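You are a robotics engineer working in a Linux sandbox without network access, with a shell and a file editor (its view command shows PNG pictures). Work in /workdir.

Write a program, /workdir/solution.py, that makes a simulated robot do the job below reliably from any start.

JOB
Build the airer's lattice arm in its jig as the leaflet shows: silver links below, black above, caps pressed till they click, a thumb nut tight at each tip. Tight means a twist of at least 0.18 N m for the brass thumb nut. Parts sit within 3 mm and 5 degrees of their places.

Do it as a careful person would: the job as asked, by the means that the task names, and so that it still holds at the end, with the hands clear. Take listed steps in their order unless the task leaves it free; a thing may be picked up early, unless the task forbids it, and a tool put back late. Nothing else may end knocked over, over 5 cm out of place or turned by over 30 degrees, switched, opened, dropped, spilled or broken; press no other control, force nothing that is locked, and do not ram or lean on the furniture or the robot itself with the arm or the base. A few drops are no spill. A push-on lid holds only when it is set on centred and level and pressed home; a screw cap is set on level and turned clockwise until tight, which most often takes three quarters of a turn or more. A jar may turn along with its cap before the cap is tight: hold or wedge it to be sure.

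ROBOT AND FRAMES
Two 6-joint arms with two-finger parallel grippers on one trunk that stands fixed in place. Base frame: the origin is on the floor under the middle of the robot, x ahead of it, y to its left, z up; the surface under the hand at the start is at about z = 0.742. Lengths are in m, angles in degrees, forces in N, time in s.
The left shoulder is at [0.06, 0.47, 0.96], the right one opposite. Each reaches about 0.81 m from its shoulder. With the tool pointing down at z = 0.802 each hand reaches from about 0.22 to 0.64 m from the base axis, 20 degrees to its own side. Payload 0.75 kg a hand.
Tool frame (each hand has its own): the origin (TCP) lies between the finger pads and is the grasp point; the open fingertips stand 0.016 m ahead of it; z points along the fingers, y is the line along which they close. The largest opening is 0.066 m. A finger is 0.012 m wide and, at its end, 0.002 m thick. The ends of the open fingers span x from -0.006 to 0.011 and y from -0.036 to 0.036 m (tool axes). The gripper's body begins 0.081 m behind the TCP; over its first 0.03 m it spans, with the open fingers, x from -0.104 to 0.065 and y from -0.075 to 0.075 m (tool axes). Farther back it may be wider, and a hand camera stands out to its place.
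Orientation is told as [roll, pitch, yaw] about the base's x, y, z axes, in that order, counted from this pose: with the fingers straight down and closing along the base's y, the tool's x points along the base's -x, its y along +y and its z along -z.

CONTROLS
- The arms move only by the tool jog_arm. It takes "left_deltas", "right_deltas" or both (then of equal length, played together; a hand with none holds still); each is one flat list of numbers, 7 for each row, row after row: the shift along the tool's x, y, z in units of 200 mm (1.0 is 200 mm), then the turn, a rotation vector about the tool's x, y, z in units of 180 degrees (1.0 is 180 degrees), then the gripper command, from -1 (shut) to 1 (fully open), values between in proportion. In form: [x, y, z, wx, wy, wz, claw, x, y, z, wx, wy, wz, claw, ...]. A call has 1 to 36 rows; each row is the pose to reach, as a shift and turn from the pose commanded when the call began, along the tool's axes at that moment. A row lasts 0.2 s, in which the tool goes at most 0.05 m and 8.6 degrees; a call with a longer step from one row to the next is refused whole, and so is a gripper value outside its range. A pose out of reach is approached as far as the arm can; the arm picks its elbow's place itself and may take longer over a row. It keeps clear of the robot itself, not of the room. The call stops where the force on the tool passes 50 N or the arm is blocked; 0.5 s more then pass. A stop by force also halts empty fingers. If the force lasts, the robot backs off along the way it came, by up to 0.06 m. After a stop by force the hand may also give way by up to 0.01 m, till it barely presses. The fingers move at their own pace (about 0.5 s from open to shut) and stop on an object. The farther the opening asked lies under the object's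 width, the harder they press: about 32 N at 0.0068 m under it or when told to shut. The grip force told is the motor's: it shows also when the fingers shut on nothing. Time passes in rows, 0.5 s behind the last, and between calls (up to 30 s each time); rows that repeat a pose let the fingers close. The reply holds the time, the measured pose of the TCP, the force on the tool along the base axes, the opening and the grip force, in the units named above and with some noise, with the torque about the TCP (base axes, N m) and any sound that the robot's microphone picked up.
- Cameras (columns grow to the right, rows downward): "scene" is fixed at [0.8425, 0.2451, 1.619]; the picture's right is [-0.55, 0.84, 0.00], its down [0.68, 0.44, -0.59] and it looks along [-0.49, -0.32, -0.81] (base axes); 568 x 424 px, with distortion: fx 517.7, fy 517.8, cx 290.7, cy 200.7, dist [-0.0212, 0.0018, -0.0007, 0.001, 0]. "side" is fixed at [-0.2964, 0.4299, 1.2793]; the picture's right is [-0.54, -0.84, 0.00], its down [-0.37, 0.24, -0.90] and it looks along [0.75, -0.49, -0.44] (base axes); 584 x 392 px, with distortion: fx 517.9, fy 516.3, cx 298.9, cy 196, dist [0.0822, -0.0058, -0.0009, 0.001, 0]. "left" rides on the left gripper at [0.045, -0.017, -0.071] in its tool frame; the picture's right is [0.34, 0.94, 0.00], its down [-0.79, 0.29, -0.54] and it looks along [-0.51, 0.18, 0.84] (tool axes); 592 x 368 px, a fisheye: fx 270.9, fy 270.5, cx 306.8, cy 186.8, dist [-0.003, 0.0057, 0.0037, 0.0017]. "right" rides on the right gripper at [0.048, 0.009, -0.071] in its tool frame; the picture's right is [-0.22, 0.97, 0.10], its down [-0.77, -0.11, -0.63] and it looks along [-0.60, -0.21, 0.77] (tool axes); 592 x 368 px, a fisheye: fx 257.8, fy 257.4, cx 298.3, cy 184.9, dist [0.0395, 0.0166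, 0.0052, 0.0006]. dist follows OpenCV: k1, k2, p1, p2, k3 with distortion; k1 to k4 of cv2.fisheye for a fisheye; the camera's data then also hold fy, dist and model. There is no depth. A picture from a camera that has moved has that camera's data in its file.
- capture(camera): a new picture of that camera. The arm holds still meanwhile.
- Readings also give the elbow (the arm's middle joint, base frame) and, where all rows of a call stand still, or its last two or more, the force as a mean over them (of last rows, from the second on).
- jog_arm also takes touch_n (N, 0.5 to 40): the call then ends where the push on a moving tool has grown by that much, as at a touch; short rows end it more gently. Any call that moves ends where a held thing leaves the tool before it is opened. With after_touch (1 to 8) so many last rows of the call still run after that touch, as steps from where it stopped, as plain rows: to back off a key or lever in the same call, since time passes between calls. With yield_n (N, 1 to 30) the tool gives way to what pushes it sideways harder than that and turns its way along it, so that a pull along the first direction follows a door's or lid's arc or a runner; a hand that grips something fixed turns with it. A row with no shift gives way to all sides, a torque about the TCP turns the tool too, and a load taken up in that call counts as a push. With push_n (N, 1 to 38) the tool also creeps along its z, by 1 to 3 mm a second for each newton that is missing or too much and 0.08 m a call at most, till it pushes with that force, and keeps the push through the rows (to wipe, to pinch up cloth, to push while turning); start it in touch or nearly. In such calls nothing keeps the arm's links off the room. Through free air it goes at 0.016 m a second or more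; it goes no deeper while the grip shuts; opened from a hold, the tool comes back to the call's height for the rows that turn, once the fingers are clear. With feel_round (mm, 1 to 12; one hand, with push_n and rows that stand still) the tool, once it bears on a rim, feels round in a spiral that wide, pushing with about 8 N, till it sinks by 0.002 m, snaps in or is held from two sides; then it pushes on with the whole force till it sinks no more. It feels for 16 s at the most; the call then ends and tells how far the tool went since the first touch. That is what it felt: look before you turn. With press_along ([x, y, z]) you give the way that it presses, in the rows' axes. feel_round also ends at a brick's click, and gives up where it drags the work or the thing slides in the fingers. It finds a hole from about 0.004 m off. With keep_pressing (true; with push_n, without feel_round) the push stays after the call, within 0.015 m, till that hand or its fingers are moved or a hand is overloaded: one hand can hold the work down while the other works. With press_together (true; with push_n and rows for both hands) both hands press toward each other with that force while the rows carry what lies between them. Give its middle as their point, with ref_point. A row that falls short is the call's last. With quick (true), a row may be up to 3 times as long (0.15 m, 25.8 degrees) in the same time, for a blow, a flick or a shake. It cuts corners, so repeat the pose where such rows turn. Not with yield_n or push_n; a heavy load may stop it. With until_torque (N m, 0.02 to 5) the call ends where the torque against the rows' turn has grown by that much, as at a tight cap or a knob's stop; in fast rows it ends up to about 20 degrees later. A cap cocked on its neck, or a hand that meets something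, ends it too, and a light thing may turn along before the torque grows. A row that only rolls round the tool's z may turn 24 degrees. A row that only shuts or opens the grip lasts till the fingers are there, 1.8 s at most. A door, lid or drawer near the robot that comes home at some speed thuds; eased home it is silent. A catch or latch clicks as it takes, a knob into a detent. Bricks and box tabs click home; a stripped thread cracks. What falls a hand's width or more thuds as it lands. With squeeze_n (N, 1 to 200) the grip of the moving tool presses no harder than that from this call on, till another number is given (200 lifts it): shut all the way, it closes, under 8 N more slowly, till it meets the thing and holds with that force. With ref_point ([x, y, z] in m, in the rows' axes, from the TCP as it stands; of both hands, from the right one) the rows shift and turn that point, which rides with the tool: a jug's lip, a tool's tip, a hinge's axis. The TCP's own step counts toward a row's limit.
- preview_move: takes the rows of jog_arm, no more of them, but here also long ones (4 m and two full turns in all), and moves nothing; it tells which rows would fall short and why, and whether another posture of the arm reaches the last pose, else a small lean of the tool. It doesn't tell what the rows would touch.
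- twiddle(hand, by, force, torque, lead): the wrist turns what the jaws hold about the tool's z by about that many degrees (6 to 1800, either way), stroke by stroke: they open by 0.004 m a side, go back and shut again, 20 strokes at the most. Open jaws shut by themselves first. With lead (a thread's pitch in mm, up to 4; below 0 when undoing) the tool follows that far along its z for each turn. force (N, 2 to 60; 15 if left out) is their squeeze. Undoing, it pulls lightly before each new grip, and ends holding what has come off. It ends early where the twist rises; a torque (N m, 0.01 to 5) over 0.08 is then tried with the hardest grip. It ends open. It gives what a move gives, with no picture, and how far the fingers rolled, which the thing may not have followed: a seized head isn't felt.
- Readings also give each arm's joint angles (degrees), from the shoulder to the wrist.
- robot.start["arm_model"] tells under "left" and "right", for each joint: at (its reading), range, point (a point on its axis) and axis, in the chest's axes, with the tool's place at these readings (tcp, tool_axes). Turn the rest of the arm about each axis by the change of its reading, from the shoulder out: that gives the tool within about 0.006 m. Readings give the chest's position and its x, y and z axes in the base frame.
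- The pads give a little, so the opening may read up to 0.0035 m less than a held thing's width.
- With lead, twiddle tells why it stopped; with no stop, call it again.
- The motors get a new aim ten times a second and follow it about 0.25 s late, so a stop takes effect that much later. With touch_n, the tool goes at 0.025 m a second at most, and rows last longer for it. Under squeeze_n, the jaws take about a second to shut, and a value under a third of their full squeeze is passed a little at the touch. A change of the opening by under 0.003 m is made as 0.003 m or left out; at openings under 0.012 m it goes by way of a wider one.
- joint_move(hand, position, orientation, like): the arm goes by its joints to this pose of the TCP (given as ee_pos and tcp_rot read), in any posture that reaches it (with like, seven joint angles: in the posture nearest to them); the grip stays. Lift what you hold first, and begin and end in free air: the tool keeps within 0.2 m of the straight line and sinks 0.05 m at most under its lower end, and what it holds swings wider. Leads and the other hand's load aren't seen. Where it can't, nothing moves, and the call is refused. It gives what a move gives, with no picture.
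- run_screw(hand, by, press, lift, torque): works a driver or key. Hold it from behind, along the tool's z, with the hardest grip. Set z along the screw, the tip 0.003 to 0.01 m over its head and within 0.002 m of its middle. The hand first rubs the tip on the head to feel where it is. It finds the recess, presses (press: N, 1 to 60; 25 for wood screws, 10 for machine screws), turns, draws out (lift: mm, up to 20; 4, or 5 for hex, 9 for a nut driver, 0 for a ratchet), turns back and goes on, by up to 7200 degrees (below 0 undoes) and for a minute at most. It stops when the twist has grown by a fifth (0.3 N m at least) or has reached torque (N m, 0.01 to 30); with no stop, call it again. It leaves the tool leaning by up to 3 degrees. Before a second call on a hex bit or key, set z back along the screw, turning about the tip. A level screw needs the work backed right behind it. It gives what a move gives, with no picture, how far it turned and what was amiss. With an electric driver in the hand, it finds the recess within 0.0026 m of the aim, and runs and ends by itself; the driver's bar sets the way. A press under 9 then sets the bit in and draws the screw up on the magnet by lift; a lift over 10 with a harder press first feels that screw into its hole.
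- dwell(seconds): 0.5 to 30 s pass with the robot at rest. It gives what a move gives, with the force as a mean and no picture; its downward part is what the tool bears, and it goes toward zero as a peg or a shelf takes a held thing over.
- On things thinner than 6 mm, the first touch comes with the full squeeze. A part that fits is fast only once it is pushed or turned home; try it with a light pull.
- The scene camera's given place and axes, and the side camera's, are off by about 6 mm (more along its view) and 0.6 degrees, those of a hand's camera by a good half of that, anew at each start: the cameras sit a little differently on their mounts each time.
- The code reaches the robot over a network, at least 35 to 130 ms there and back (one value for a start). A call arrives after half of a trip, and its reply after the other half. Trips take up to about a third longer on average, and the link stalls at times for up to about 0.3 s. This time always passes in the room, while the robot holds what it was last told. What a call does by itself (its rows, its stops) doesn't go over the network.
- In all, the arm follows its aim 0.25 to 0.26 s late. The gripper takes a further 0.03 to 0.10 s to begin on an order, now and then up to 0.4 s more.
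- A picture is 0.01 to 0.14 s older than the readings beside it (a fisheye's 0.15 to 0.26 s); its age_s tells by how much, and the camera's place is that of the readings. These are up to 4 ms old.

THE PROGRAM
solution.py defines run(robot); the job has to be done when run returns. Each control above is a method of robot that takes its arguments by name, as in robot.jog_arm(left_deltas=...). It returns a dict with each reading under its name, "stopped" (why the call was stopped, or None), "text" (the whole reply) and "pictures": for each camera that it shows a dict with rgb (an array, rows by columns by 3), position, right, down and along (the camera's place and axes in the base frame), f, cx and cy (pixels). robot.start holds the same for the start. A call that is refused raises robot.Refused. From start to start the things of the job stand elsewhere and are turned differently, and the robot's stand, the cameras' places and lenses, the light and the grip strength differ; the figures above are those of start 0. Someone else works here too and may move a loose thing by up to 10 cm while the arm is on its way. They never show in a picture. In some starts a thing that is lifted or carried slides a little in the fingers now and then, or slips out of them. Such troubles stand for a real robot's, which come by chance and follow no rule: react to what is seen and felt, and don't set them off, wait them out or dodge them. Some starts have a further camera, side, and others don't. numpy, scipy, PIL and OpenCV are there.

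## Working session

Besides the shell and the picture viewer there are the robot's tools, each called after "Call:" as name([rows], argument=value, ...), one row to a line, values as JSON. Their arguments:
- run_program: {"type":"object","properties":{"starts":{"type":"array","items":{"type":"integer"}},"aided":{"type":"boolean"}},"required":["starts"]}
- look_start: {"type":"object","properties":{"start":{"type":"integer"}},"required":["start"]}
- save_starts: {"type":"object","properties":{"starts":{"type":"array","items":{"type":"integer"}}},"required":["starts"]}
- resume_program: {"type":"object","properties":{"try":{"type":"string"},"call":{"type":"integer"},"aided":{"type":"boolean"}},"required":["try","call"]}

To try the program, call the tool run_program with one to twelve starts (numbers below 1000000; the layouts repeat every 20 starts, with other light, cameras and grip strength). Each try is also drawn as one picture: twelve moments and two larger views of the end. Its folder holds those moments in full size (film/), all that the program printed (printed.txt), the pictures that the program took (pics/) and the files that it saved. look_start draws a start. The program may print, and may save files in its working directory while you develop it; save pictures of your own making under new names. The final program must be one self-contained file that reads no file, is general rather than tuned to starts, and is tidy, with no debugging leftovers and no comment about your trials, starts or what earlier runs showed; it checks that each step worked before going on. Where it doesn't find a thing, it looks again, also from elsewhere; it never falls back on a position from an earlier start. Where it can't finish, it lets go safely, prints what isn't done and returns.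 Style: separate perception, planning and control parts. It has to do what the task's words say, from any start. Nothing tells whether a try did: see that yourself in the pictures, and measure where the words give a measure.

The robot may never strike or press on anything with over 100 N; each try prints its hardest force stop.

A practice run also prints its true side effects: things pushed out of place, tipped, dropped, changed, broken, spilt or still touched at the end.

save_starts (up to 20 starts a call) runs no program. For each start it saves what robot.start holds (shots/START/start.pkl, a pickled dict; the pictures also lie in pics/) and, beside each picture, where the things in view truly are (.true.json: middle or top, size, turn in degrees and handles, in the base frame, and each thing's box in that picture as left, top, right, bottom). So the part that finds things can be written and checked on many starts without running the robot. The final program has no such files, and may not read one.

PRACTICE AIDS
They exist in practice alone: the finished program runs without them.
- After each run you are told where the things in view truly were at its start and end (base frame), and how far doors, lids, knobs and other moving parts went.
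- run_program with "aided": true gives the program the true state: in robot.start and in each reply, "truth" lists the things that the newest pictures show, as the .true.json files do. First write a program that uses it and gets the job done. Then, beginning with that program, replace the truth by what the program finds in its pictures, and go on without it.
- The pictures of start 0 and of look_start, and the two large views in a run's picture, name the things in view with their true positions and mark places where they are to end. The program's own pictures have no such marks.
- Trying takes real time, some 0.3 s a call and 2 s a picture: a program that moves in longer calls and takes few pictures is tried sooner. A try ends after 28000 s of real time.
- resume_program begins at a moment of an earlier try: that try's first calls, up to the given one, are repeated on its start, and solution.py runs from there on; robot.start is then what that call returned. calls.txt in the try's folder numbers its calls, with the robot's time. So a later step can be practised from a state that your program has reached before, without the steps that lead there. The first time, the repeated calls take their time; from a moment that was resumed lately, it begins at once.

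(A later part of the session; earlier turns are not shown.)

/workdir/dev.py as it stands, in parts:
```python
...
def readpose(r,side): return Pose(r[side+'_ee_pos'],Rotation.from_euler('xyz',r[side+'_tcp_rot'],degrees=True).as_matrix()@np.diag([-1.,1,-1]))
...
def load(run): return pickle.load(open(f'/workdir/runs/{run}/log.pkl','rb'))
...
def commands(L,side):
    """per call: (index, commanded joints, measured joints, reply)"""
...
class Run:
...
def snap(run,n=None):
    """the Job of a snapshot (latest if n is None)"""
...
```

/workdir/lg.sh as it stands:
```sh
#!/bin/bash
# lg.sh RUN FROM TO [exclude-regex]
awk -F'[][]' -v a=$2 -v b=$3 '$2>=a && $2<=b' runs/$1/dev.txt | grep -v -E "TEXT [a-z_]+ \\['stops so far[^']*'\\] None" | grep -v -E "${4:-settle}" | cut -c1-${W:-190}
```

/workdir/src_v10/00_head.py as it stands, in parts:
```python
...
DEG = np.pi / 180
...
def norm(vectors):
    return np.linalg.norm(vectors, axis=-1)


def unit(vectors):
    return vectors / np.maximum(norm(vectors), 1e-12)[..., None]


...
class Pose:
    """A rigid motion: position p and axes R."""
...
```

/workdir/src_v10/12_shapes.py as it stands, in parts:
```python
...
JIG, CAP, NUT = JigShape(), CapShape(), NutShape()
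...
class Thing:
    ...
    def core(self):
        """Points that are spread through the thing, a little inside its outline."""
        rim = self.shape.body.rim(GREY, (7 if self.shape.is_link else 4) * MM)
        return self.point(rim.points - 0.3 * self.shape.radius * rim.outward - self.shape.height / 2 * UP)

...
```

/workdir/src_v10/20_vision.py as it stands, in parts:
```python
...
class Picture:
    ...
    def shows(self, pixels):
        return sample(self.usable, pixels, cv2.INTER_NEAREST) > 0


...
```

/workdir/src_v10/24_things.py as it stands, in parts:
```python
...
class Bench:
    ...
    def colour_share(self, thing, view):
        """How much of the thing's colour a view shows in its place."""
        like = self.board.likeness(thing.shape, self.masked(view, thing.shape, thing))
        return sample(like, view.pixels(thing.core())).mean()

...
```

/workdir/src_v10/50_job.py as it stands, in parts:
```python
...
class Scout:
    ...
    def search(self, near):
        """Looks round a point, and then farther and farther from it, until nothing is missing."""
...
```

```bash
cd /workdir && for f in $(grep -l " wind " runs/*/dev.txt); do awk -v f=$f '/=== PLAN/{n=($0~/thumb nut/)} n&&/\] left [0-9.]+ entry/{l=$3; w=1} w&&/\] NUT /{print f, "left", l, "seen z", $5, "goal", $10, "share", $NF; w=0}' $f; done | sort -k3 -n | cut -c6-; W=200 ./lg.sh 052_start116 819 840 'xxxx'; W=200 ./lg.sh 052_start116 917 951 'xxxx'
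```

```text
020_start9/dev.txt left 4.6 seen z 27.6 goal 21.5 share 1.0
023_start11/dev.txt left 4.9 seen z 26.9 goal 20.5 share 0.96
020_start6/dev.txt left 5.1 seen z 26.7 goal 20.6 share 1.0
020_start16/dev.txt left 5.2 seen z 28.1 goal 22.1 share 1.0
020_start6/dev.txt left 5.3 seen z 26.7 goal 20.6 share 1.0
023_start13/dev.txt left 5.3 seen z 29.2 goal 22.0 share 0.89
023_start19/dev.txt left 5.5 seen z 30.4 goal 23.1 share 0.85
023_start43/dev.txt left 5.5 seen z 27.0 goal 20.9 share 0.92
023_start43/dev.txt left 5.5 seen z 27.4 goal 20.9 share 1.0
027_start40/dev.txt left 5.7 seen z 25.7 goal 21.5 share 0.72
052_start116/dev.txt left 5.7 seen z 28.9 goal 22.0 share 0.92
020_start8/dev.txt left 6.0 seen z 28.9 goal 21.1 share 0.88
020_start9/dev.txt left 6.0 seen z 27.7 goal 21.5 share 0.87
023_start13/dev.txt left 6.0 seen z 29.5 goal 22.0 share 0.89
020_start10/dev.txt left 6.1 seen z 27.8 goal 20.9 share 0.96
023_start11/dev.txt left 6.1 seen z 26.7 goal 20.5 share 0.92
052_start116/dev.txt left 6.1 seen z 28.5 goal 22.0 share 0.94
020_start16/dev.txt left 6.2 seen z 28.7 goal 22.1 share 0.87
018_start0/dev.txt left 6.3 seen z 29.3 goal 21.5 share 0.98
023_start14/dev.txt left 6.4 seen z 28.2 goal 20.9 share 1.0
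023_start19/dev.txt left 6.4 seen z 30.6 goal 23.1 share 0.91
036_start50/dev.txt left 6.5 seen z 27.9 goal 20.8 share 0.94
044_start50/dev.txt left 6.5 seen z 27.9 goal 20.8 share 1.0
023_start15/dev.txt left 6.6 seen z 32.1 goal 23.6 share 0.82
023_start14/dev.txt left 6.7 seen z 29.0 goal 20.9 share 0.85
036_start50/dev.txt left 6.7 seen z 28.0 goal 20.8 share 1.0
018_start0/dev.txt left 6.8 seen z 29.3 goal 21.5 share 0.94
020_start10/dev.txt left 6.8 seen z 27.8 goal 20.9 share 0.89
020_start8/dev.txt left 6.8 seen z 28.9 goal 21.1 share 0.84
023_start42/dev.txt left 6.8 seen z 31.0 goal 22.6 share 0.89
036_start54/dev.txt left 6.9 seen z 28.2 goal 20.9 share 1.0
044_start50/dev.txt left 6.9 seen z 28.2 goal 20.8 share 0.98
020_start7/dev.txt left 7.0 seen z 29.6 goal 22.7 share 0.85
023_start18/dev.txt left 7.0 seen z 28.3 goal 20.8 share 0.92
036_start48/dev.txt left 7.0 seen z 28.9 goal 21.1 share 0.81
020_start35/dev.txt left 7.1 seen z 32.2 goal 23.6 share 0.81
023_start18/dev.txt left 7.1 seen z 28.6 goal 20.8 share 0.8
023_start17/dev.txt left 7.4 seen z 32.0 goal 23.4 share 0.94
029_start40/dev.txt left 7.4 seen z 28.5 goal 21.5 share 0.98
029_start40/dev.txt left 7.4 seen z 29.5 goal 21.5 share 0.94
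028_start40/dev.txt left 7.5 seen z 28.6 goal 21.5 share 0.98
036_start48/dev.txt left 7.5 seen z 28.8 goal 21.1 share 1.0
027_start40/dev.txt left 7.6 seen z 29.9 goal 21.5 share 0.87
023_start17/dev.txt left 8.0 seen z 32.5 goal 23.4 share 0.82
036_start55/dev.txt left 8.2 seen z 32.2 goal 23.6 share 0.84
052_start116/dev.txt left 8.2 seen z 26.3 goal 22.0 share 0.12
020_start35/dev.txt left 8.3 seen z 32.3 goal 23.6 share 0.85
020_start7/dev.txt left 8.3 seen z 29.8 goal 22.7 share 0.83
023_start42/dev.txt left 8.6 seen z 31.4 goal 22.6 share 0.96
023_start15/dev.txt left 8.7 seen z 32.2 goal 23.6 share 0.89
036_start55/dev.txt left 8.8 seen z 32.1 goal 23.6 share 0.8
023_start12/dev.txt left 8.9 seen z 31.6 goal 23.6 share 0.83
036_start54/dev.txt left 8.9 seen z 29.1 goal 20.9 share 0.89
027_start40/dev.txt left 11.6 seen z 25.5 goal 21.5 share 0.12
[819] look left True 116 0.98 [-0.65 -0.23  0.18] [-0.08  0.07 -0.02]
[819] track 32 0.89 [-0.03  0.02  0.  ] | slid 31 0.86 [-0.22 -0.02  0.26] [ 0.   -1.01  0.  ] 
[819]   settle [ 2.89  0.47 -2.41] [ 0.16 -0.47  0.1 ]
[820]   settle [ 1.8  -0.2   0.27] [-0.08 -0.26  0.39]
[821]   settle [-0.28 -0.41  0.32] [-0.1   0.24  0.81]
[821]   settle [-0.28 -0.41 -1.68] [-0.1   0.24  0.81]
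[822]   settle [-0.21 -0.06 -0.98] [-0.02  0.2   0.33]
[823]   sink [ -0.58   0.41 -14.33] [ 0.04  0.3  -0.7 ] [0.  1.4 3.9]
[824]   sink [ -1.23   0.62 -13.61] [ 0.1   0.41 -0.71] [-1.5  1.5  4.5]
[825]   sink [ -1.14   0.48 -13.51] [ 0.05  0.4  -1.48] [-4.9  2.5  6.8]
[826]   sink [ -1.23   0.53 -13.53] [ 0.06  0.42 -2.47] [-4.3  1.8  8.5]
[827]   sink [ -2.01   1.4  -12.69] [ 0.08  0.41 -3.37] [-4.4  2.7  9.9]
[828]   sink [ -2.19   1.29 -11.77] [-0.02  0.35 -3.11] [-2.6  1.3  8. ]
[829]   sink [ 0.28  0.28 -8.61] [-0.27 -0.4  -3.5 ] [-4.2  1.8  0.2]
[830]   sink [-0.03  0.3  -8.31] [-0.32 -0.38 -1.77] [-6.1  3.   5.8]
[831]   sink [-0.51  0.47 -8.16] [-0.25 -0.26 -1.11] [-5.4  4.2 11.5]
[832]   sink [-0.73  0.52 -8.18] [-0.23 -0.22 -1.01] [-7.8  5.4 13.2]
[832] left 8.2 entry 13.5
[836] look left True 75 1.0 [-0.34 -0.38 -0.05] [-0.    0.01  0.1 ]
[836] NUT (1.1 174.5 26.3 y0.0 t0.0) (0.9 174.4 22.0 y-30.0 t0.0) 6 0.12
[840] !!! TROUBLE a thumb nut is on its stud but not tight
[917]   settle [-0.18  0.2  -0.34] [0.26 0.2  0.61]
[917]   settle [-0.18  0.2  -2.34] [0.26 0.2  0.61]
[918]   settle [ 0.34  0.03 -1.01] [0.25 0.09 0.58]
[919]   sink [ -0.3    0.58 -14.95] [0.35 0.23 1.35] [1.  0.  2.4]
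[920]   sink [  0.44  -0.04 -13.55] [0.22 0.02 2.13] [-3.1  2.2  4.1]
[921]   sink [ -1.78   1.41 -13.45] [0.56 0.55 2.45] [1.3 1.1 6.3]
[922]   sink [ -1.77   1.39 -13.37] [0.56 0.54 2.74] [-2.2  1.9  8.7]
[923]   sink [ -2.     1.55 -13.34] [0.61 0.62 2.75] [-0.6  0.5 11.7]
[923] left 13.3 entry 13.5
[925] look left True 116 0.96 [-0.51  0.09 -0.07] [-0.01  0.07 -0.07]
[925] track 28 0.8 [ 0.04  0.06 -0.  ] | slid 30 0.88 [-0.12 -0.01  0.25] [ 0.    0.77 -0.  ] 
[925]   settle [ 0.   -0.55 -1.8 ] [-0.04  0.19  0.05]
[925]   settle [ 0.   -0.55 -3.8 ] [-0.04  0.19  0.05]
[926]   settle [0.94 0.23 0.2 ] [-0.07 -0.07 -1.62]
[927]   settle [-0.14  0.28 -0.16] [-0.05  0.15 -1.72]
[928]   sink [ -0.65   1.08 -13.5 ] [ 0.08  0.23 -0.83] [0.5 0.2 1.1]
[929]   sink [ -0.6    0.77 -12.95] [0.08 0.19 1.71] [-5.6  2.7  7.9]
[930]   sink [ -0.64   0.85 -12.96] [0.1  0.21 2.61] [-5.6  2.1  8.3]
[931]   sink [ -0.69   0.78 -12.92] [0.05 0.15 3.62] [-6.4  3.3  9.9]
[932]   sink [ -0.86   0.88 -12.88] [0.09 0.19 4.01] [-5.3  3.1 12.5]
[932] left 12.9 entry 13.5
[934] look left True 117 0.96 [-0.5   0.03 -0.02] [-0.03  0.07 -0.08]
[934] track 28 0.8 [ 0.01  0.01 -0.  ] | slid 30 0.88 [ 0.14  0.01 -0.15] [ 0.    1.27 -0.  ] 
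[934]   settle [-2.46  2.22 -3.92] [0.23 0.38 0.21]
[935]   settle [ 0.54  0.35 -0.31] [-0.3  -0.51  1.11]
[935]   settle [ 0.54  0.35 -2.31] [-0.3  -0.51  1.11]
[936]   settle [ 2.06 -0.76  2.21] [-0.67 -1.03  1.11]
[937]   settle [-0.88  0.27  0.45] [-0.32 -0.25  1.12]
[938]   settle [-0.56  0.19  0.58] [-0.42 -0.28 -0.34]
[939]   settle [ 0.08 -0.22  0.51] [-0.49 -0.39 -1.  ]
[940]   sink [ -0.77   0.43 -13.99] [-0.37 -0.21 -1.39] [ 0.  -0.8  2.6]
[941]   sink [ -0.1    0.02 -11.86] [-0.55 -0.43 -1.73] [-1.2  0.3  1.9]
[942]   sink [ 0.95 -0.74 -9.53] [-0.73 -0.73 -1.8 ] [-1.6  1.4  2.4]
[943]   sink [ 0.61 -0.21 -7.31] [-0.66 -0.66 -2.15] [-0.8  0.7  2.6]
[944]   sink [-0.17  0.19 -6.48] [-0.54 -0.5  -1.44] [-2.2  0.4  5.2]
[945]   sink [-0.19  0.2  -6.32] [-0.55 -0.52 -1.44] [-1.6  2.   6.1]
[946]   sink [-0.28  0.22 -6.19] [-0.53 -0.48 -1.44] [-3.9  2.8 10.3]
[947]   sink [-0.37  0.21 -6.11] [-0.51 -0.49 -1.41] [-7.6  4.8 13.7]
[947] left 6.1 entry 13.5
[951] look left True 74 1.0 [0.01 0.11 0.13] [ 0.01  0.01 -0.  ]
[951] NUT (1.1 174.8 28.5 y-0.0 t0.1) (0.9 174.4 22.0 y-30.0 t0.0) 49 0.94
[951]   settle [-0.65  2.1   2.99] [-1.27 -1.37 -0.01]
```

```bash
cd /workdir && cat > t100.py <<'EOF'
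from dev import *
import re
rows=[]
for f in sorted(glob.glob('runs/*/dev.txt')):
    run=f.split('/')[1]
    if len(sys.argv)>1 and not any(run.startswith(a) for a in sys.argv[1:]): continue
    txt=open(f).read()
    if ' wind ' not in txt: continue
    L=load(run); W=[(int(m[1]),int(m[2])) for m in re.finditer(r'\[(\d+)\]\s+wind (\d+)',txt)]
    strokes=[]
    for i,a in W:
        if strokes and strokes[-1][-1][0]==i-1: strokes[-1].append((i,a))
        else: strokes.append([(i,a)])
    for s in strokes:
        i0=s[0][0]; side=next(iter(L[i0][1]))[:-7]
        P=lambda i:readpose(L[i][2],side)@Pose((.0035,0,.013))
        p0=P(i0-2); dz=[(P(i).p[2]-p0.p[2])*1e3+a/360 for i,a in [(i0-1,0)]+s]
        dxy=[norm((P(i).p-p0.p)[:2])*1e3 for i,a in s]
        after=(P(s[-1][0]+1).p[2]-P(s[-1][0]).p[2])*1e3 if 'left_ee_pos' in L[min(len(L)-1,s[-1][0]+1)][2] else 0
        rows.append((max(dz),run,i0,side,len(s),dz[0],min(dz),max(dxy),after,min(L[i][2][side+'_gripper_width'] for i,a in s)*1e3))
rows.sort(reverse=True)
for r in rows[:25]: print('rise %.1f %s %d %s n%d shut %.1f min %.1f dxy %.1f after %.1f w %.1f'%r)
a=np.array([[r[0],r[6],r[7],r[8]] for r in rows]); print(len(a)); print(np.percentile(a,[1,10,50,90,99],axis=0))
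EOF
python t100.py
```

```text
rise 3.5 020_start7 1085 right n22 shut 2.2 min 1.3 dxy 2.1 after 0.5 w 23.0
rise 3.2 020_start6 1007 right n4 shut 0.5 min 0.4 dxy 1.0 after -1.7 w 22.1
rise 2.9 020_start8 889 left n4 shut 2.1 min 1.7 dxy 4.3 after 0.0 w 22.6
rise 2.9 023_start43 863 left n4 shut 0.1 min -0.3 dxy 1.4 after 0.1 w 22.3
rise 2.7 020_start7 1037 right n4 shut 0.0 min -0.2 dxy 0.7 after 0.1 w 23.0
rise 2.5 036_start50 860 left n4 shut 0.0 min -0.3 dxy 1.1 after -0.0 w 22.5
rise 2.5 023_start43 924 left n22 shut 0.0 min -0.1 dxy 2.0 after 0.0 w 21.7
rise 2.4 023_start43 1037 right n4 shut 0.1 min 0.0 dxy 1.2 after 0.1 w 22.3
rise 2.4 023_start14 1268 right n22 shut 2.4 min 0.9 dxy 1.7 after 0.1 w 21.2
rise 2.4 020_start8 1137 right n22 shut 0.4 min 0.1 dxy 1.1 after 0.1 w 21.6
rise 2.3 036_start54 1447 right n4 shut 0.6 min 0.6 dxy 0.9 after 0.1 w 21.1
rise 2.3 023_start14 1036 left n4 shut -0.0 min -0.1 dxy 1.4 after 0.1 w 22.0
rise 2.2 028_start40 63 left n4 shut -0.0 min -0.0 dxy 1.1 after 0.0 w 21.8
rise 2.2 036_start55 1134 right n4 shut 0.1 min 0.0 dxy 1.2 after 0.2 w 24.0
rise 2.2 018_start0 1193 left n8 shut 0.1 min -0.4 dxy 2.1 after -0.0 w 21.7
rise 2.1 036_start55 1171 right n4 shut 0.0 min 0.0 dxy 0.8 after -0.0 w 24.0
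rise 2.1 020_start35 1111 right n4 shut -0.1 min -0.5 dxy 1.3 after 0.1 w 24.6
rise 2.1 023_start42 1162 right n4 shut -0.0 min -0.2 dxy 1.4 after -3.1 w 22.8
rise 2.0 020_start10 1054 left n4 shut 1.1 min 1.1 dxy 1.8 after -0.0 w 22.1
rise 2.0 018_start0 1436 right n8 shut -0.2 min -0.2 dxy 1.8 after -0.9 w 21.7
rise 2.0 020_start10 1237 right n22 shut 1.0 min 0.6 dxy 2.1 after 0.0 w 21.6
rise 1.9 023_start43 1024 right n4 shut 0.0 min 0.0 dxy 1.7 after 0.0 w 22.1
rise 1.9 023_start18 855 left n4 shut 0.0 min -0.4 dxy 1.2 after -0.1 w 21.8
rise 1.9 023_start12 1067 left n4 shut 1.4 min 1.4 dxy 1.8 after 0.1 w 25.2
rise 1.8 023_start43 899 left n4 shut -0.1 min -0.1 dxy 1.4 after 0.0 w 21.1
402
[[-0.79 -1.36  0.45 -1.71]
 [ 0.01 -0.59  0.79 -0.2 ]
 [ 0.4  -0.19  1.37  0.  ]
 [ 1.53  0.11  2.14  0.41]
 [ 2.66  1.12  2.84  1.33]]
```

```bash
cd /workdir && cat src/24_things.py
```

```text
# =============================================================================
# Perception: the board and the things on it
# =============================================================================

class Board:
    """The wooden board under the jig, with the rails of its two racks."""

    USUAL = np.array([-0.165, 0.113, 0.4])
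    THICKNESS = 11.2 * MM
    RAIL_HEIGHT = 13.7 * MM
    pose = Pose()

    def __init__(self, views, jig):
        self.jig, self.top = jig, JIG.ground * jig.scale
        self.table, self.rack = self.top - self.THICKNESS, self.top + self.RAIL_HEIGHT
        chosen = [(view, view.shows(self._edges(self.USUAL).points)) for view in views]
        fit = Fit(lambda x: [(view.picture, self._edges(self.USUAL + x)[shown].placed(view.into))
                             for view, shown in chosen if shown.any()], [8 * MM] * 3, (14, 6, 2))
        self.near, self.far, self.half = self.USUAL + fit.x
        self.rails = [Prism((0.85 * self.near, y), (0.36 * self.far, y), 3 * MM, self.top, self.rack)
                      for y in self.half * np.array([-0.816, -0.713, 0.713, 0.816])]

    def _edges(self, sizes):
        near, far, half = sizes
        corners = np.c_[[far, near, near, far, far], [half, half, -half, -half, half], [self.top] * 5]
        return Edges.join([Edges.line(a, b, np.cross(unit(b - a), UP), -BLUE, 40)
                           for a, b in zip(corners, corners[1:])])

    def beyond(self, points):
        """How far points lie outside the board's edge."""
        x, y = points[..., 0], points[..., 1]
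        return np.max([self.near - x, x - self.far, abs(y) - self.half], 0)

    def beyond_jig(self, points):
        return np.max(abs(points[..., :2]) - JIG.half[:2] * self.jig.scale, -1)

    def hides(self, points, eye, margin):
        share = (self.top - points[:, 2:]) / (eye[2] - points[:, 2:])
        return (points[:, 2] < self.top - 2 * MM) & (self.beyond(points + share * (eye - points)) < margin + MM)

    @property
    def levels(self):
        """The heights of the jig's plate, the board and the table."""
        return [JIG.stripe_top * self.jig.scale, self.top, self.table]

    def level(self, points):
        return np.select([self.beyond_jig(points) < 0, self.beyond(points) < 0, True], self.levels)

    def grounded(self, thing):
        """The thing set on the ground if it lies level just about there."""
        drop = thing.bottom - self.level(thing.middle)
        return thing.at(thing.pose.raised(-drop)) if drop < 3 * MM and np.sin(thing.pose.tilt) < 0.03 else thing

    def room(self, points):
        """How clear the points are of plate, board and table; less room is needed over them than beside them."""
        over = points[:, 2] + MM - np.c_[self.levels]
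        return np.maximum(over, [self.beyond_jig(points) - MM, self.beyond(points) - MM, over[2]]).min()

    def wood(self, view):
        """How the bare board looks in a view."""
        points = grid(np.arange(self.near, self.far, 0.008), np.arange(-self.half, self.half, 0.008), [self.top])
        points = points[(self.beyond_jig(points) > 0) & view.shows(points)]
        return np.median(view.looks(points), 0) if len(points) > 20 else qualities(np.array([135, 108, 73]))

    def likeness(self, shape, view):
        """A picture of how much the view's colours are the shape's; hidden and glaring parts are undecided."""
        like = shape.likeness(qualities(view.picture.rgb), self.wood(view))
        like = np.maximum(like, UNDECIDED * (view.picture.rgb.min(2) > 200))
        return np.float32(np.where(view.picture.usable, like, UNDECIDED))


UNDECIDED = 0.4


class Sighting:
    """A thing's pose fitted to views, starting from a guess and its doubt along the given axes."""

    def __init__(self, guess, views, screens, doubt, reaches=((8, 4), (3, 2)), axes=None):
        frame = Pose(guess.middle, axes)

        def pose(x):
            return frame @ Pose().nudged(x) @ frame.inverse() @ guess.pose

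        self.thing, self.step, self.count, self.share = guess, np.zeros(6), 0, 0
        for stage in reaches:
            seen = [(view, edges) for view in views if len(edges := view.edges_of(self.thing, screens))]
            if not seen:
                return
            fit = Fit(lambda x: [(view.picture, edges.placed(view.into @ pose(x), guess.scale))
                                 for view, edges in seen], doubt, stage, self.step)
            self.thing, self.step = Thing(guess.shape, pose(fit.x), guess.scale, [view for view, _ in seen]), fit.x
        self.count, self.share = fit.count, fit.share

    @property
    def score(self):
        return self.count * self.share ** 2


def best_of(sightings):
    return max(sightings, key=lambda sighting: sighting.score, default=None)


def lengthwise(thing, views, screens):
    """The thing; a link is shifted along itself if its ends and joints then agree much better with the views."""
    def shifted(shift):
        return thing.at(thing.pose @ Pose((shift, 0, 0)))

    if not thing.shape.is_link:
        return thing
    sightings = {shift: Sighting(shifted(shift * MM), views, screens, spread(1.5, 0.5, 0.05, 1), ((6, 3), (2,)))
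                 for shift in range(-21, 22, 3)}
    best = best_of(sightings.values())
    return shifted(thing.pose.inverse()(best.thing.pose.p)[0] * (best.score > 1.4 * sightings[0].score))


def glimpses(shape, view, board, level):
    """Scores and rough poses at which a view shows the shape's colour and size, the best first."""
    cell, scale = 2 * MM, board.jig.scale
    xs, ys = np.arange(-0.26, 0.14, cell), np.arange(-0.48, 0.48, cell)
    points = grid(xs, ys, [level + shape.height * scale / 2]).reshape(len(xs), len(ys), 3)
    like = sample(board.likeness(shape, view), view.pixels(points)) - UNDECIDED
    in_range = (unit(view.camera.p - points)[..., 2] > 0.55) & (board.beyond(points) < 0.06)
    reach = int((shape.joints[-1, 0] + shape.radius) * scale / cell) + 5
    offsets = grid(*[np.arange(-reach, reach + 1) * cell] * 2).reshape(2 * reach + 1, -1, 2)
    yaws = np.arange(0, 180 if shape.is_link else 1, 3) * DEG
    scores = []
    for yaw in yaws:
        beyond = Thing(shape, Pose(R=rot_z(yaw)), scale).distance(offsets)
        inside, around = (np.float32(mask / mask.sum()) for mask in (beyond < -MM, abs(beyond - 5 * MM) < 3 * MM))
        scores.append(cv2.filter2D(like * in_range, -1, inside) - cv2.filter2D(np.maximum(like, 0), -1, around) * 0.8)
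    at_leaflet = (points[..., 0] > board.far) & (abs(points[..., 1]) < JIG.half[1])
    unlikely = shape.is_link * (0.2 * ramp(board.beyond(points), 0, 0.04) + at_leaflet)
    scores, turns = np.max(scores, 0) - unlikely, yaws[np.argmax(scores, 0)]
    while scores.max() > 0.25:
        best = np.unravel_index(scores.argmax(), scores.shape)
        thing = Thing(shape, Pose(np.r_[points[best][:2], level], rot_z(turns[best])), scale, [view])
        yield scores.max(), thing
        scores[thing.distance(points) < 6 * MM] = 0


def along_sight(thing, level):
    """The thing on another level, where it looks the same in its first view."""
    ray = thing.middle - thing.views[0].camera.p
    return thing.at(thing.pose.shifted(ray * (level - thing.pose.p[2]) / ray[2]))


def on_its_colour(guess, views, board):
    """The thing moved, mainly along the first view's sight, to where all views show its colour."""
    maps = [cv2.GaussianBlur(board.likeness(guess.shape, view), (0, 0), 2) for view in views]
    covariance = np.diag(spread(3, 3, 7 if guess.shape.is_link else 0.1, 3) ** 2)
    ray = unit(guess.middle - views[0].camera.p)
    covariance[:3, :3] += np.outer(ray, ray) * (15 * MM) ** 2
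    step = seek(lambda points, _: sum(sample(like, view.pixels(points)).sum(-1) for like, view in zip(maps, views)),
                guess.core(), guess.middle, covariance)
    moved = guess.at(guess.pose.shifted(step[:3])).turned(rot(step[3:]))
    unrolled = rot_z(moved.pose.yaw) @ rot_y(-np.arcsin(moved.pose.R[2, 0]) * guess.shape.is_link)
    return moved.turned(unrolled @ moved.pose.R.T)


def stud_evidence(link, view):
    """How much brassier the top of the stud is than that of the pin."""
    tops = link.point([np.r_[pin.a, pin.high - depth * MM] for pin in link.shape.pins for depth in (1, 3, 5)])
    pin, stud = (view.looks(tops) @ BRASS).reshape(2, 3).mean(1)
    return (stud - pin) * view.shows(tops).all()


def bore_evidence(cap, view):
    """Positive if the end that faces the camera is the cap's foot and has a bore, or its top and has none."""
    facing = unit(view.camera.p - cap.middle) @ cap.pose.R[:, 2]
    centre = cap.shape.height * UP * (facing > 0)
    inner, ring = (cap.point(Edges.arc(centre, radius * MM, LIGHT, 12).points) for radius in (1, 4.8))
    darkness = np.median(view.looks(ring) @ LIGHT) - np.min(view.looks(inner) @ LIGHT)
    return -facing * np.clip(darkness - 0.3, -0.3, 0.3) * (abs(facing) > 0.25 and view.shows(inner).all())


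def collar_evidence(nut, view):
    """Negative if the nut's rim and bore would agree clearly better with the view were it turned over."""
    as_it_is, turned = (Sighting(guess, [view], (), spread(2, 0.5, 0.5, 0.5)) for guess in (nut, nut.end_for_end()))
    return 1.2 * as_it_is.score - turned.score


def right_way_round(thing):
    """The thing turned end for end if its views tell so."""
    evidence = {SHORT_SILVER: stud_evidence, CAP: bore_evidence, NUT: collar_evidence}.get(thing.shape)
    return thing.end_for_end() if evidence and sum(evidence(thing, view) for view in thing.views) < 0 else thing


def shows_heads(link):
    """Whether a silver link's joints are of an even colour, as its flat heads are; pins mirror many colours."""
    disc = np.concatenate([Edges.arc(LinkOnBack.head_top * UP, size * MM, GREY, 8).points for size in (1, 2.3, 3.5)])
    discs = [link.point(joint + disc) for joint in link.shape.joints]
    mottling = [np.std(view.looks(disc) @ BLUE) for view in link.views for disc in discs if view.shows(disc).all()]
    dbg('  mottling', np.array(mottling))
    return len(mottling) > 1 and np.median(mottling) < 0.04


def pin_contrast(link):
    """How much the places of the pins of a link on its edge differ from the ground on both their sides."""
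    pins = grid(link.shape.joints[:, 0], np.array([5, 8, 11]) * MM, [-8 * MM])
    points = link.point(pins + np.outer([0, -6 * MM, 6 * MM], (1, 0, 0))[:, None])
    return sum(np.minimum(norm(looks[1:] - looks[0]).min(0), 0.8) @ view.shows(points).all(0)
               for view in link.views for looks in [view.looks(points)])


def as_it_lies(thing):
    """The thing with what its outline leaves open settled by its views."""
    if isinstance(thing.shape, LinkOnEdge):
        return max((link.at(link.pose @ Pose((shift * MM, 0, 0)))
                    for link in (thing, thing.end_for_end()) for shift in range(-14, 15)), key=pin_contrast)
    if isinstance(thing.shape, SilverLink) and shows_heads(thing):
        return Thing(thing.shape.on_back, thing.pose, thing.scale, thing.views)
    return right_way_round(thing)


def pinched(thing, tool):
    """The thing in the tool's frame once the fingers have centred it and lined it up."""
    pose = tool.inverse() @ thing.pose
    point = pose.inverse()(Fingers.PAD) * [thing.shape.is_link, 0, 0] + thing.shape.height * thing.scale / 2 * UP
    by_faces = abs(pose.R[1, 2]) > 0.7
    across = unit(pose.R @ (pose.R[1] * (UP if by_faces else [not thing.shape.is_link, 1, 0])))
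    lined_up = rot(np.cross(across, (0, 1, 0))) @ pose.R
    return thing.at(Pose(pose(point) * [1, 0, 1], lined_up) @ Pose(-point))


def in_hand(held, view, just_taken):
    """The held thing in the tool's frame as a view shows it.

    Shutting fingers may push it along the ground, and later it may slide any way between the pads.
    """
    tool = view.tool
    guess = held.at(tool @ held.pose)
    doubt = spread(0.3, 0.05, 0.05, 0.3) + just_taken * np.array([2 * MM, 0, 0, 0, 0, 0])
    kept = Sighting(guess, [view], (), doubt, ((8, 4), (3, 2)) if just_taken else ((2.5, 2),), rot_z(tool.yaw))
    slide = np.r_[np.array([3, 0.2, 3]) * MM, np.array([0.1, 6, 0.2]) * DEG]
    slid = Sighting(lengthwise(guess, [view], ()), [view], (), slide, ((12, 6), (4, 2)), axes=tool.R)
    dbg('track', kept.count, round(kept.share, 2), kept.step[:3] * 1e3, '| slid', slid.count, round(slid.share, 2), slid.step[:3] * 1e3, slid.step[3:] / DEG, 'SLID' * bool(slid.score > 1.6 * kept.score))
    best = slid if slid.score > 1.6 * kept.score else kept
    return held.at(tool.inverse() @ best.thing.pose)


class Bench:
    """What is known of the kit: which things lie loose, and which sit in the arm."""

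    KIT = {LONG_SILVER: 2, SHORT_SILVER: 2, LONG_BLACK: 2, SHORT_BLACK: 2, CAP: 8, NUT: 2}

    def __init__(self, board):
        self.board, self.loose, self.fitted = board, [], {}

    @property
    def things(self):
        return [*self.loose, *self.fitted.values()]

    def others(self, thing):
        return [other for other in self.things if other is not thing]

    def screens(self, thing=None):
        """All that may hide a thing from a camera."""
        return [self.board, *self.others(thing)]

    def missing(self, shape):
        return self.KIT[shape] - sum(thing.shape.name == shape.name for thing in self.things)

    def spares(self, shape):
        """The loose things of a kind, however they lie, from left to right."""
        return sorted((thing for thing in self.loose if thing.shape.name == shape.name), key=lambda t: -t.middle[1])

    def is_buried(self, thing):
        cores = np.concatenate([other.core() for other in self.things])
        return np.any((thing.distance(cores) < 0) & (thing.local(cores)[:, 2] > thing.shape.height))

    def forget(self, thing):
        self.loose = [other for other in self.loose if other is not thing]
        self.fitted = {step: other for step, other in self.fitted.items() if other is not thing}

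    def masked(self, view, shape, thing=None):
        """The view without the other known things, but for the links that a cap or nut may stand on."""
        return view.without([other for other in self.others(thing) if shape.is_link or not other.shape.is_link])

    def leads(self, shape, view):
        """Where a view shows the shape's colour apart from the known things."""
        return glimpses(shape, self.masked(view, shape), self.board,
                        self.board.rack if shape.is_link else self.board.top)

    def colour_share(self, thing, view):
        """How much of the thing's colour a view shows in its place."""
        like = self.board.likeness(thing.shape, self.masked(view, thing.shape, thing))
        return sample(like, view.pixels(thing.core())).mean()

    def note_level_things(self, shape, views):
        """Notes the things that the first view shows lying level on the rack, the board or the table."""
        for _, lead in itertools.islice(self.leads(shape, views[0]), self.missing(shape) + 2):
            if not self.missing(shape):
                return
            guesses = [lead] if shape.is_link else [
                guess for guess in (lead, along_sight(lead, self.board.table))
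                if abs(self.board.level(guess.middle + grid([-3 * MM, 3 * MM], [0], [0])) - guess.bottom).min() < MM]
            sightings = [Sighting(guess, views, self.screens(), spread(4, 1 if shape.is_link else 0.4, 0.1, 4))
                         for guess in guesses]
            best = best_of(sightings)
            dbg('lead', shape.name, ps(lead.pose), round(_, 2), [(s.count, round(s.share, 2), len(s.thing.views), ps(s.thing.pose)) for s in sightings])
            if best and best.share > 0.78 and best.count > 15 and self.colour_share(best.thing, views[0]) > 0.6:
                self.loose.append(right_way_round(best.thing))

    def identify(self, guess, views):
        """Notes the thing near the guess, however it lies, if close views show it."""
        shape, screens = guess.shape, self.screens()
        rough = on_its_colour(guess, [self.masked(view, shape) for view in views], self.board)
        if shape.is_link:
            def sight(start):
                doubt = spread(2, 3, 3, 2) * [1, 1, 1, 0.1 if shape.toppled else 3, 1, 1]
                return Sighting(start, views, screens, doubt, axes=start.pose.R)

            sightings = [sight(lengthwise(sight(start).thing, views, screens)) for start in (guess, rough)]
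        else:
            turns = grid([0], [0, 180]), grid(np.arange(0, 360, 40), [50, 90, 130])
            sightings = [Sighting(rough.turned(rot_z(azimuth) @ rot_y(tilt)), views, screens, spread(2, 2, 12, 12),
                                  ((5, 3), (3,), (2,))) for azimuth, tilt in np.concatenate(turns) * DEG]
        best = best_of(sightings)
        level = self._levelled(best.thing, views)
        dbg('identify', shape.name, [(s.count, round(s.share, 2), ps(s.thing.pose)) for s in (sightings[0], best, level)])
        upright_cap = shape is CAP and np.sin(best.thing.pose.tilt) < 0.5
        if upright_cap or level.score > (0.85 if shape.is_link else 0.7) * best.score:
            best = level
        colour = np.mean([self.colour_share(best.thing, view) for view in views])
        dbg('  colour', round(colour, 2), ps(as_it_lies(best.thing).pose), type(as_it_lies(best.thing).shape).__name__)
        if best.share > (0.6 if shape.toppled else 0.5) and best.count > 30 and colour > 0.45:
            self.loose.append(as_it_lies(best.thing))

    def _levelled(self, thing, views):
        """A sighting of the thing as lying level, and on the ground if that is near."""
        afloat = thing.turned(rot_z(thing.pose.yaw) @ thing.pose.R.T)
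        level = self.board.grounded(afloat)
        doubt = spread(1, 2 if level is afloat else 0.4, 0.1, 1)
        return best_of(Sighting(guess, views, self.screens(), doubt, ((3, 2),))
                       for guess in [level, level.end_for_end()][:1 + (thing.shape is NUT)])

    def confirm(self, thing, view):
        """Whether a new view shows the thing as it was; its pose is then made to agree with that view."""
        screens = self.screens(thing)
        guess = lengthwise(thing, [view], screens)
        in_all = Sighting(guess, thing.views + [view], screens, spread(1, 0.3, 0.2, 1), ((4, 2), (2,))).thing
        in_last = Sighting(self.board.grounded(in_all), [view], screens, spread(1.5, 0.05, 0.05, 1), ((6, 3), (2,)))
        dbg('confirm', thing.shape.name, in_last.count, round(in_last.share, 2), (in_all.pose.p - thing.pose.p) * 1e3, in_last.step[:3] * 1e3, in_last.step[3:] / DEG, round(self.colour_share(thing, view), 2))
        found = in_all.at(in_last.thing.pose)
        thing.pose, thing.views = right_way_round(found).pose, found.views
        if in_last.share < 0.45 or self.colour_share(thing, view) < 0.35 and not thing.shape.toppled:
            self.forget(thing)
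            return False
        return thing.pose is found.pose

    def seated(self, goal, views):
        """The link in its seat as the views show it, or None if they don't."""
        free = Sighting(goal, views, self.screens(), spread(1.5, 1.5, 1, 1.5))
        level = Sighting(goal, views, self.screens(), spread(1.5, 0.1, 0.05, 1.5))
        dbg('SEATED', *[(s.count, round(s.share, 2), s.step[:3] * 1e3, s.step[3:] / DEG) for s in (free, level)])
        if free.share > 0.55 and free.thing.sits_in(goal) and right_way_round(level.thing) is level.thing:
            return level.thing
        return None

    def review(self, view):
        """Forgets the loose things and the links that a view should show and doesn't."""
        for thing in self.loose + [link for link in self.fitted.values() if link.shape.is_link]:
            in_view = unit(view.camera.p - thing.middle)[2] > 0.55 and view.shows(thing.core()).any()
            if in_view and self.colour_share(thing, view) < 0.2:
                dbg('GONE', thing.shape.name, ps(thing.pose), thing in self.fitted.values())
                self.forget(thing)
```

```bash
cd /workdir && cat > t101.py <<'EOF'
from dev import *
for run,i0,side,n in (('020_start6',1007,'right',4),('023_start43',863,'left',4),('020_start7',1037,'right',4),('036_start50',860,'left',4),('023_start42',1162,'right',4)):
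    L=load(run); A,out=commands(L,side); D={o[0]:o for o in out}; print(run)
    for i in range(i0-2,i0+n+1):
        if i not in D: continue
        _,c,q,r=D[i]; p=(readpose(r,side)@Pose((.0035,0,.013))).p*1e3
        print(i,'z %.1f'%p[2],'q',q[:5]/DEG,'lead',(c-q)[:5]/DEG,r[side+'_force'])
EOF
python t101.py
```

```text
020_start6
1005 z 791.1 q [35.71 42.9  73.95  0.52 63.57] lead [-0.03 -2.55 -0.7   0.01  0.29] [4.6, 3.5, -2.6]
1006 z 791.6 q [35.71 42.83 73.97  0.44 63.47] lead [-0.03 -2.48 -0.71  0.09  0.39] [2.5, 1.1, -0.2]
1007 z 794.0 q [35.81 42.81 73.49  0.94 63.21] lead [ 0.   -0.73 -0.83  0.04 -0.2 ] [-9.1, -6.9, -0.8]
1008 z 791.0 q [35.77 43.17 73.42  0.1  62.48] lead [-0.05 -0.29 -0.72  0.01  0.13] [-2.7, -1.1, 3.3]
1009 z 791.0 q [35.62 43.14 73.52 -0.38 62.92] lead [-0.04 -0.92 -0.56 -0.1   0.56] [1.9, 1.8, -0.9]
1010 z 790.6 q [35.62 42.96 73.94  0.08 63.55] lead [ 0.01 -0.96 -0.13  0.01  0.34] [2.9, 1.8, 5.8]
1011 z 788.9 q [35.61 42.95 74.32  0.   63.44] lead [ 0.03 -0.96 -0.51  0.09  0.44] [0.6, 1.0, -0.5]
023_start43
861 z 789.7 q [-37.78  45.88  68.39  -0.08  66.71] lead [ 0.02 -1.06 -0.18 -0.   -0.18] [-3.8, 3.0, -0.1]
862 z 789.8 q [-37.78  45.87  68.39  -0.08  66.71] lead [ 0.02 -1.05 -0.18 -0.   -0.19] [-4.4, 2.5, 1.0]
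863 z 789.7 q [-37.79  45.87  68.42   0.42  65.83] lead [-0.08 -1.12  0.22  0.24 -0.65] [0.5, -0.8, 3.7]
864 z 789.4 q [-37.73  45.86  68.5   -0.59  65.09] lead [-0.12 -1.29  0.53  0.14 -1.  ] [3.9, -1.5, 5.4]
865 z 788.8 q [-37.69  45.72  68.88  -1.41  65.29] lead [-0.06 -1.12  0.32 -0.03 -0.32] [2.8, -1.2, 6.6]
866 z 791.7 q [-37.73  45.74  68.26  -0.78  66.95] lead [-0.   -0.9  -0.13  0.13 -0.71] [-9.9, 7.5, 0.1]
867 z 791.8 q [-37.73  45.72  68.26  -0.71  67.  ] lead [ 0.   -0.89 -0.12  0.06 -0.76] [-1.5, 2.2, 0.0]
020_start7
1035 z 786.1 q [41.53 50.07 61.13 -3.39 71.95] lead [ 0.1  -0.93 -0.71  0.04  0.71] [3.6, 2.8, -0.4]
1036 z 786.1 q [41.53 50.07 61.13 -3.39 71.95] lead [ 0.1  -0.93 -0.71  0.04  0.71] [2.5, 3.4, -0.2]
1037 z 787.5 q [41.55 50.1  60.79 -2.76 71.38] lead [ 0.08 -0.74 -1.11  0.16  0.32] [-0.7, -1.1, -0.8]
1038 z 788.3 q [41.5  50.15 60.52 -3.53 71.16] lead [ 0.03 -0.73 -0.51  0.02 -0.16] [-7.8, -6.6, -0.7]
1039 z 785.2 q [41.33 50.06 61.29 -4.11 70.82] lead [ 0.16 -0.82 -0.35 -0.21  0.27] [6.2, 5.5, 6.9]
1040 z 785.1 q [41.44 50.08 61.3  -3.86 71.72] lead [ 0.18 -0.93 -0.99  0.1   0.48] [-0.1, -1.7, 0.1]
1041 z 785.2 q [41.44 50.01 61.4  -3.82 71.4 ] lead [ 0.18 -0.85 -1.09  0.06  0.8 ] [5.6, 4.6, 0.8]
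036_start50
858 z 799.8 q [-34.6   38.19  81.06  -0.33  63.6 ] lead [-0.08 -0.75 -0.19 -0.02 -0.22] [-0.1, -0.8, 1.3]
859 z 799.8 q [-34.63  38.18  81.07  -0.3   63.49] lead [-0.05 -0.74 -0.2  -0.06 -0.11] [2.9, -1.1, 2.5]
860 z 802.0 q [-34.64  38.18  80.59   0.2   63.41] lead [-0.11 -0.47 -0.47  0.16 -0.56] [-2.7, 1.7, 0.8]
861 z 799.4 q [-34.75  38.56  80.46  -0.21  62.75] lead [-0.17 -0.22  0.14 -0.01 -0.52] [2.0, -1.1, 9.3]
862 z 798.8 q [-34.92  38.49  80.7   -0.62  62.88] lead [-0.04 -1.01  0.39 -0.34 -0.71] [2.4, -0.4, 8.3]
863 z 798.5 q [-34.67  38.16  81.38  -0.77  63.14] lead [-0.08 -2.55  0.04 -0.12  0.02] [4.5, -3.2, -2.9]
864 z 798.5 q [-34.65  38.16  81.39  -0.82  63.13] lead [-0.09 -2.55  0.03 -0.08  0.03] [3.9, -2.2, -3.2]
023_start42
1160 z 800.3 q [34.2  42.47 72.85  0.39 62.75] lead [-0.06 -0.87 -0.25  0.37 -0.13] [-3.9, -3.5, 0.2]
1161 z 800.3 q [34.17 42.48 72.83  0.7  62.8 ] lead [-0.03 -0.88 -0.23  0.06 -0.18] [-3.6, -1.4, 0.1]
1162 z 800.0 q [34.25 42.66 72.53  0.92 62.09] lead [ 0.09 -0.32 -0.43 -0.21 -0.39] [-7.0, -5.8, 1.6]
1163 z 799.7 q [34.31 43.01 71.9  -0.16 62.19] lead [-0.02 -0.26 -0.57 -0.14  0.03] [-1.3, -1.8, 1.9]
1164 z 801.7 q [34.21 42.98 71.55 -0.8  63.34] lead [-0.15 -0.81 -0.24  0.1  -0.3 ] [-0.3, -0.2, 0.2]
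1165 z 799.2 q [34.04 43.01 72.04  0.3  63.34] lead [-0.01 -1.23  0.58  0.2  -0.7 ] [1.0, 0.7, 2.8]
1166 z 796.1 q [34.04 43.04 72.63  0.32 62.71] lead [-0.02 -1.26 -0.01  0.18 -0.08] [4.5, 3.0, 0.1]
```

```bash
cd /workdir && cat ed.py; grep -n "class Failed" -B3 -A4 src/*.py; sed -n 1,30p src/00_head.py; grep -n "def core" -A8 src/12_shapes.py; grep -n "def lookout" -A22 src/30_plan.py
```

```text
def sub(p,*pairs):
    s=open(p).read()
    for a,b in zip(pairs[::2],pairs[1::2]):
        assert s.count(a)==1,(p,a,s.count(a))
        s=s.replace(a,b)
    open(p,'w').write(s)
src/00_head.py-23-SIDES = ("left", "right")
src/00_head.py-24-
src/00_head.py-25-
src/00_head.py:26:class Failed(Exception):
src/00_head.py-27-    """A step did not work; the text says why."""
src/00_head.py-28-
src/00_head.py-29-
src/00_head.py-30-# =============================================================================
"""Builds the airer's lattice arm in its jig with two hands.

The leaflet's order is kept: long and short silver links, long and short black
links, eight caps, two thumb nuts.  Every grasp and every fit is guided by the
camera of the hand that does it, since the arms' own readings are too coarse.

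Parts of this file: geometry, shapes of the things, perception, planning,
control, and the job itself.  Lengths are in metres and angles in radians.
"""
import contextlib
import copy
import itertools
import time
from collections import Counter, namedtuple

import cv2
import numpy as np
from scipy.spatial.transform import Rotation

MM = 0.001
DEG = np.pi / 180
UP = np.array([0.0, 0.0, 1.0])
SIDES = ("left", "right")


class Failed(Exception):
    """A step did not work; the text says why."""


# =============================================================================
370:    def core(self):
371-        """Points that are spread through the thing, a little inside its outline."""
372-        rim = self.shape.body.rim(GREY, (7 if self.shape.is_link else 4) * MM)
373-        return self.point(rim.points - 0.3 * self.shape.radius * rim.outward - self.shape.height / 2 * UP)
374-
375-    def distance(self, points):
376-        """How far the points are from the thing's outline, seen from above."""
377-        a, b = self.point(self.shape.joints[[0, -1]] + self.shape.height / 2 * UP)[:, :2]
378-        return segment_distance(points[..., :2], a, b) - self.shape.radius * self.scale
124:    def lookout(self, point, side):
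125-        """The hand and pose for a look at all that is near a point."""
126-        poses = [(hand, pointing(np.r_[point[:2], 0.15], heading, -10 * DEG) @ Pose((0.02, 0, 0)))
127-                 for hand in SIDES for heading in np.arange(-120, 121, 30) * DEG]
128-        poses += [(hand, mirrored(hand, -0.08, abs(point[1]), 0.16, 0, 0)) for hand in SIDES]
129-        return min(poses, key=lambda pose: min(99, self.strain(*pose)) + (pose[0] != side)
130-                   + 40 * norm((pose[1].p - point)[:2]))
131-
132-    def viewpoint(self, thing, side, taken):
133-        """The hand and pose for a close look at a thing: first from above, then from other sides."""
134-        point, distance = thing.middle, 0.085 if thing.shape.is_link else 0.06
135-        options = []
136-        for hand, heading, lean in itertools.product(SIDES, np.arange(0, 360, 20) * DEG, self.LEANS[::2]):
137-            tool = pointing(point, heading, lean) @ Pose((-0.008, 0, -distance))
138-            tool = above(tool, -tool.R[:, 2])
139-            ray = unit(point - tool(self.calibration.mounts[hand].p))
140-            gain = min((min(0.8, norm(ray - unit(point - view.camera.p))) for view in taken), default=-norm(ray + UP))
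141-            end_on = abs(ray @ thing.pose.R[:, 0]) * thing.shape.is_link
142-            options.append((self.strain(hand, tool) + (hand != side) - 8 * gain + 5 * end_on, hand, tool))
143-        cost, hand, tool = min(options, key=lambda option: option[0])
144-        return (hand, tool) if cost < np.inf else None
145-
146-    def grips(self, side, thing):
```

```bash
cd /workdir && cat > t102.py <<'EOF'
from dev import *
import re
for f in sorted(glob.glob('runs/*/dev.txt')):
    run=f.split('/')[1]; txt=open(f).read()
    m=re.search(r'\[(\d+)\] === PLAN thumb nut',txt)
    if not m or int(run[:3])<20: continue
    try: J=snap(run); R=Run(run)
    except Exception as e: print(run,'skip',repr(e)[:60]); continue
    B=J.bench; B.loose=[]; B.fitted={k:t for k,t in B.fitted.items() if t.shape is not NUT}; out=[]
    for i in sorted(R.K):
        if i<=int(m[1]): continue
        v=R[i]; caps=[c for c in B.fitted.values() if c.shape is CAP and unit(v.camera.p-c.middle)[2]>.55 and v.shows(c.core()).all()]
        if caps: out.append((max(B.colour_share(c,v) for c in caps),len(caps),i))
    print(run,len(out),[(round(float(a),2),b,c) for a,b,c in sorted(out)[:3]],flush=True)
EOF
timeout 500 python t102.py
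```

```text
020_start10 19 [(0.97, 1, 1147), (0.99, 2, 1164), (0.99, 2, 1209)]
020_start16 18 [(0.96, 1, 934), (0.98, 1, 1203), (0.98, 1, 887)]
020_start35 15 [(0.97, 1, 1088), (0.98, 1, 930), (1.0, 1, 891)]
020_start6 17 [(1.0, 1, 771), (1.0, 1, 805), (1.0, 1, 821)]
020_start7 12 [(1.0, 1, 853), (1.0, 1, 871), (1.0, 1, 899)]
020_start8 21 [(0.93, 2, 1048), (0.94, 2, 1070), (0.95, 1, 1017)]
020_start9 16 [(0.96, 2, 1009), (0.99, 2, 1029), (0.99, 2, 1114)]
023_start11 21 [(0.97, 1, 1173), (0.98, 1, 1112), (0.98, 1, 1144)]
023_start12 76 [(1.0, 1, 853), (1.0, 1, 912), (1.0, 1, 957)]
023_start13 18 [(0.93, 1, 1148), (0.95, 1, 1038), (0.97, 1, 1023)]
023_start14 19 [(0.95, 1, 1217), (0.95, 1, 1169), (0.96, 1, 1231)]
023_start15 22 [(0.92, 2, 1170), (1.0, 1, 1201), (1.0, 1, 1221)]
023_start17 20 [(0.9, 1, 999), (0.99, 1, 1020), (0.99, 1, 1044)]
023_start18 19 [(1.0, 2, 1037), (1.0, 2, 1049), (1.0, 1, 820)]
023_start19 18 [(1.0, 1, 978), (1.0, 1, 1089), (1.0, 1, 994)]
023_start42 22 [(0.93, 1, 1168), (0.94, 1, 1147), (0.94, 1, 1090)]
023_start43 17 [(0.96, 1, 988), (0.99, 2, 1002), (0.99, 1, 1030)]
027_start40 35 [(0.86, 1, 814), (0.87, 1, 734), (0.87, 1, 769)]
028_start40 12 [(0.0, 1, 13), (0.0, 1, 16), (0.0, 1, 30)]
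029_start40 60 [(0.0, 1, 13), (0.0, 1, 16), (0.0, 1, 18)]
036_start48 20 [(0.99, 1, 950), (1.0, 1, 960), (1.0, 1, 972)]
036_start50 20 [(1.0, 2, 1021), (1.0, 1, 797), (1.0, 1, 814)]
036_start54 23 [(0.96, 2, 1453), (0.97, 2, 1489), (0.97, 2, 1465)]
036_start55 13 [(1.0, 1, 892), (1.0, 1, 906), (1.0, 1, 915)]
044_start50 22 [(1.0, 2, 202), (1.0, 1, 3), (1.0, 1, 21)]
052_start116 27 [(0.98, 1, 1063), (0.98, 2, 836), (1.0, 2, 1157)]
```

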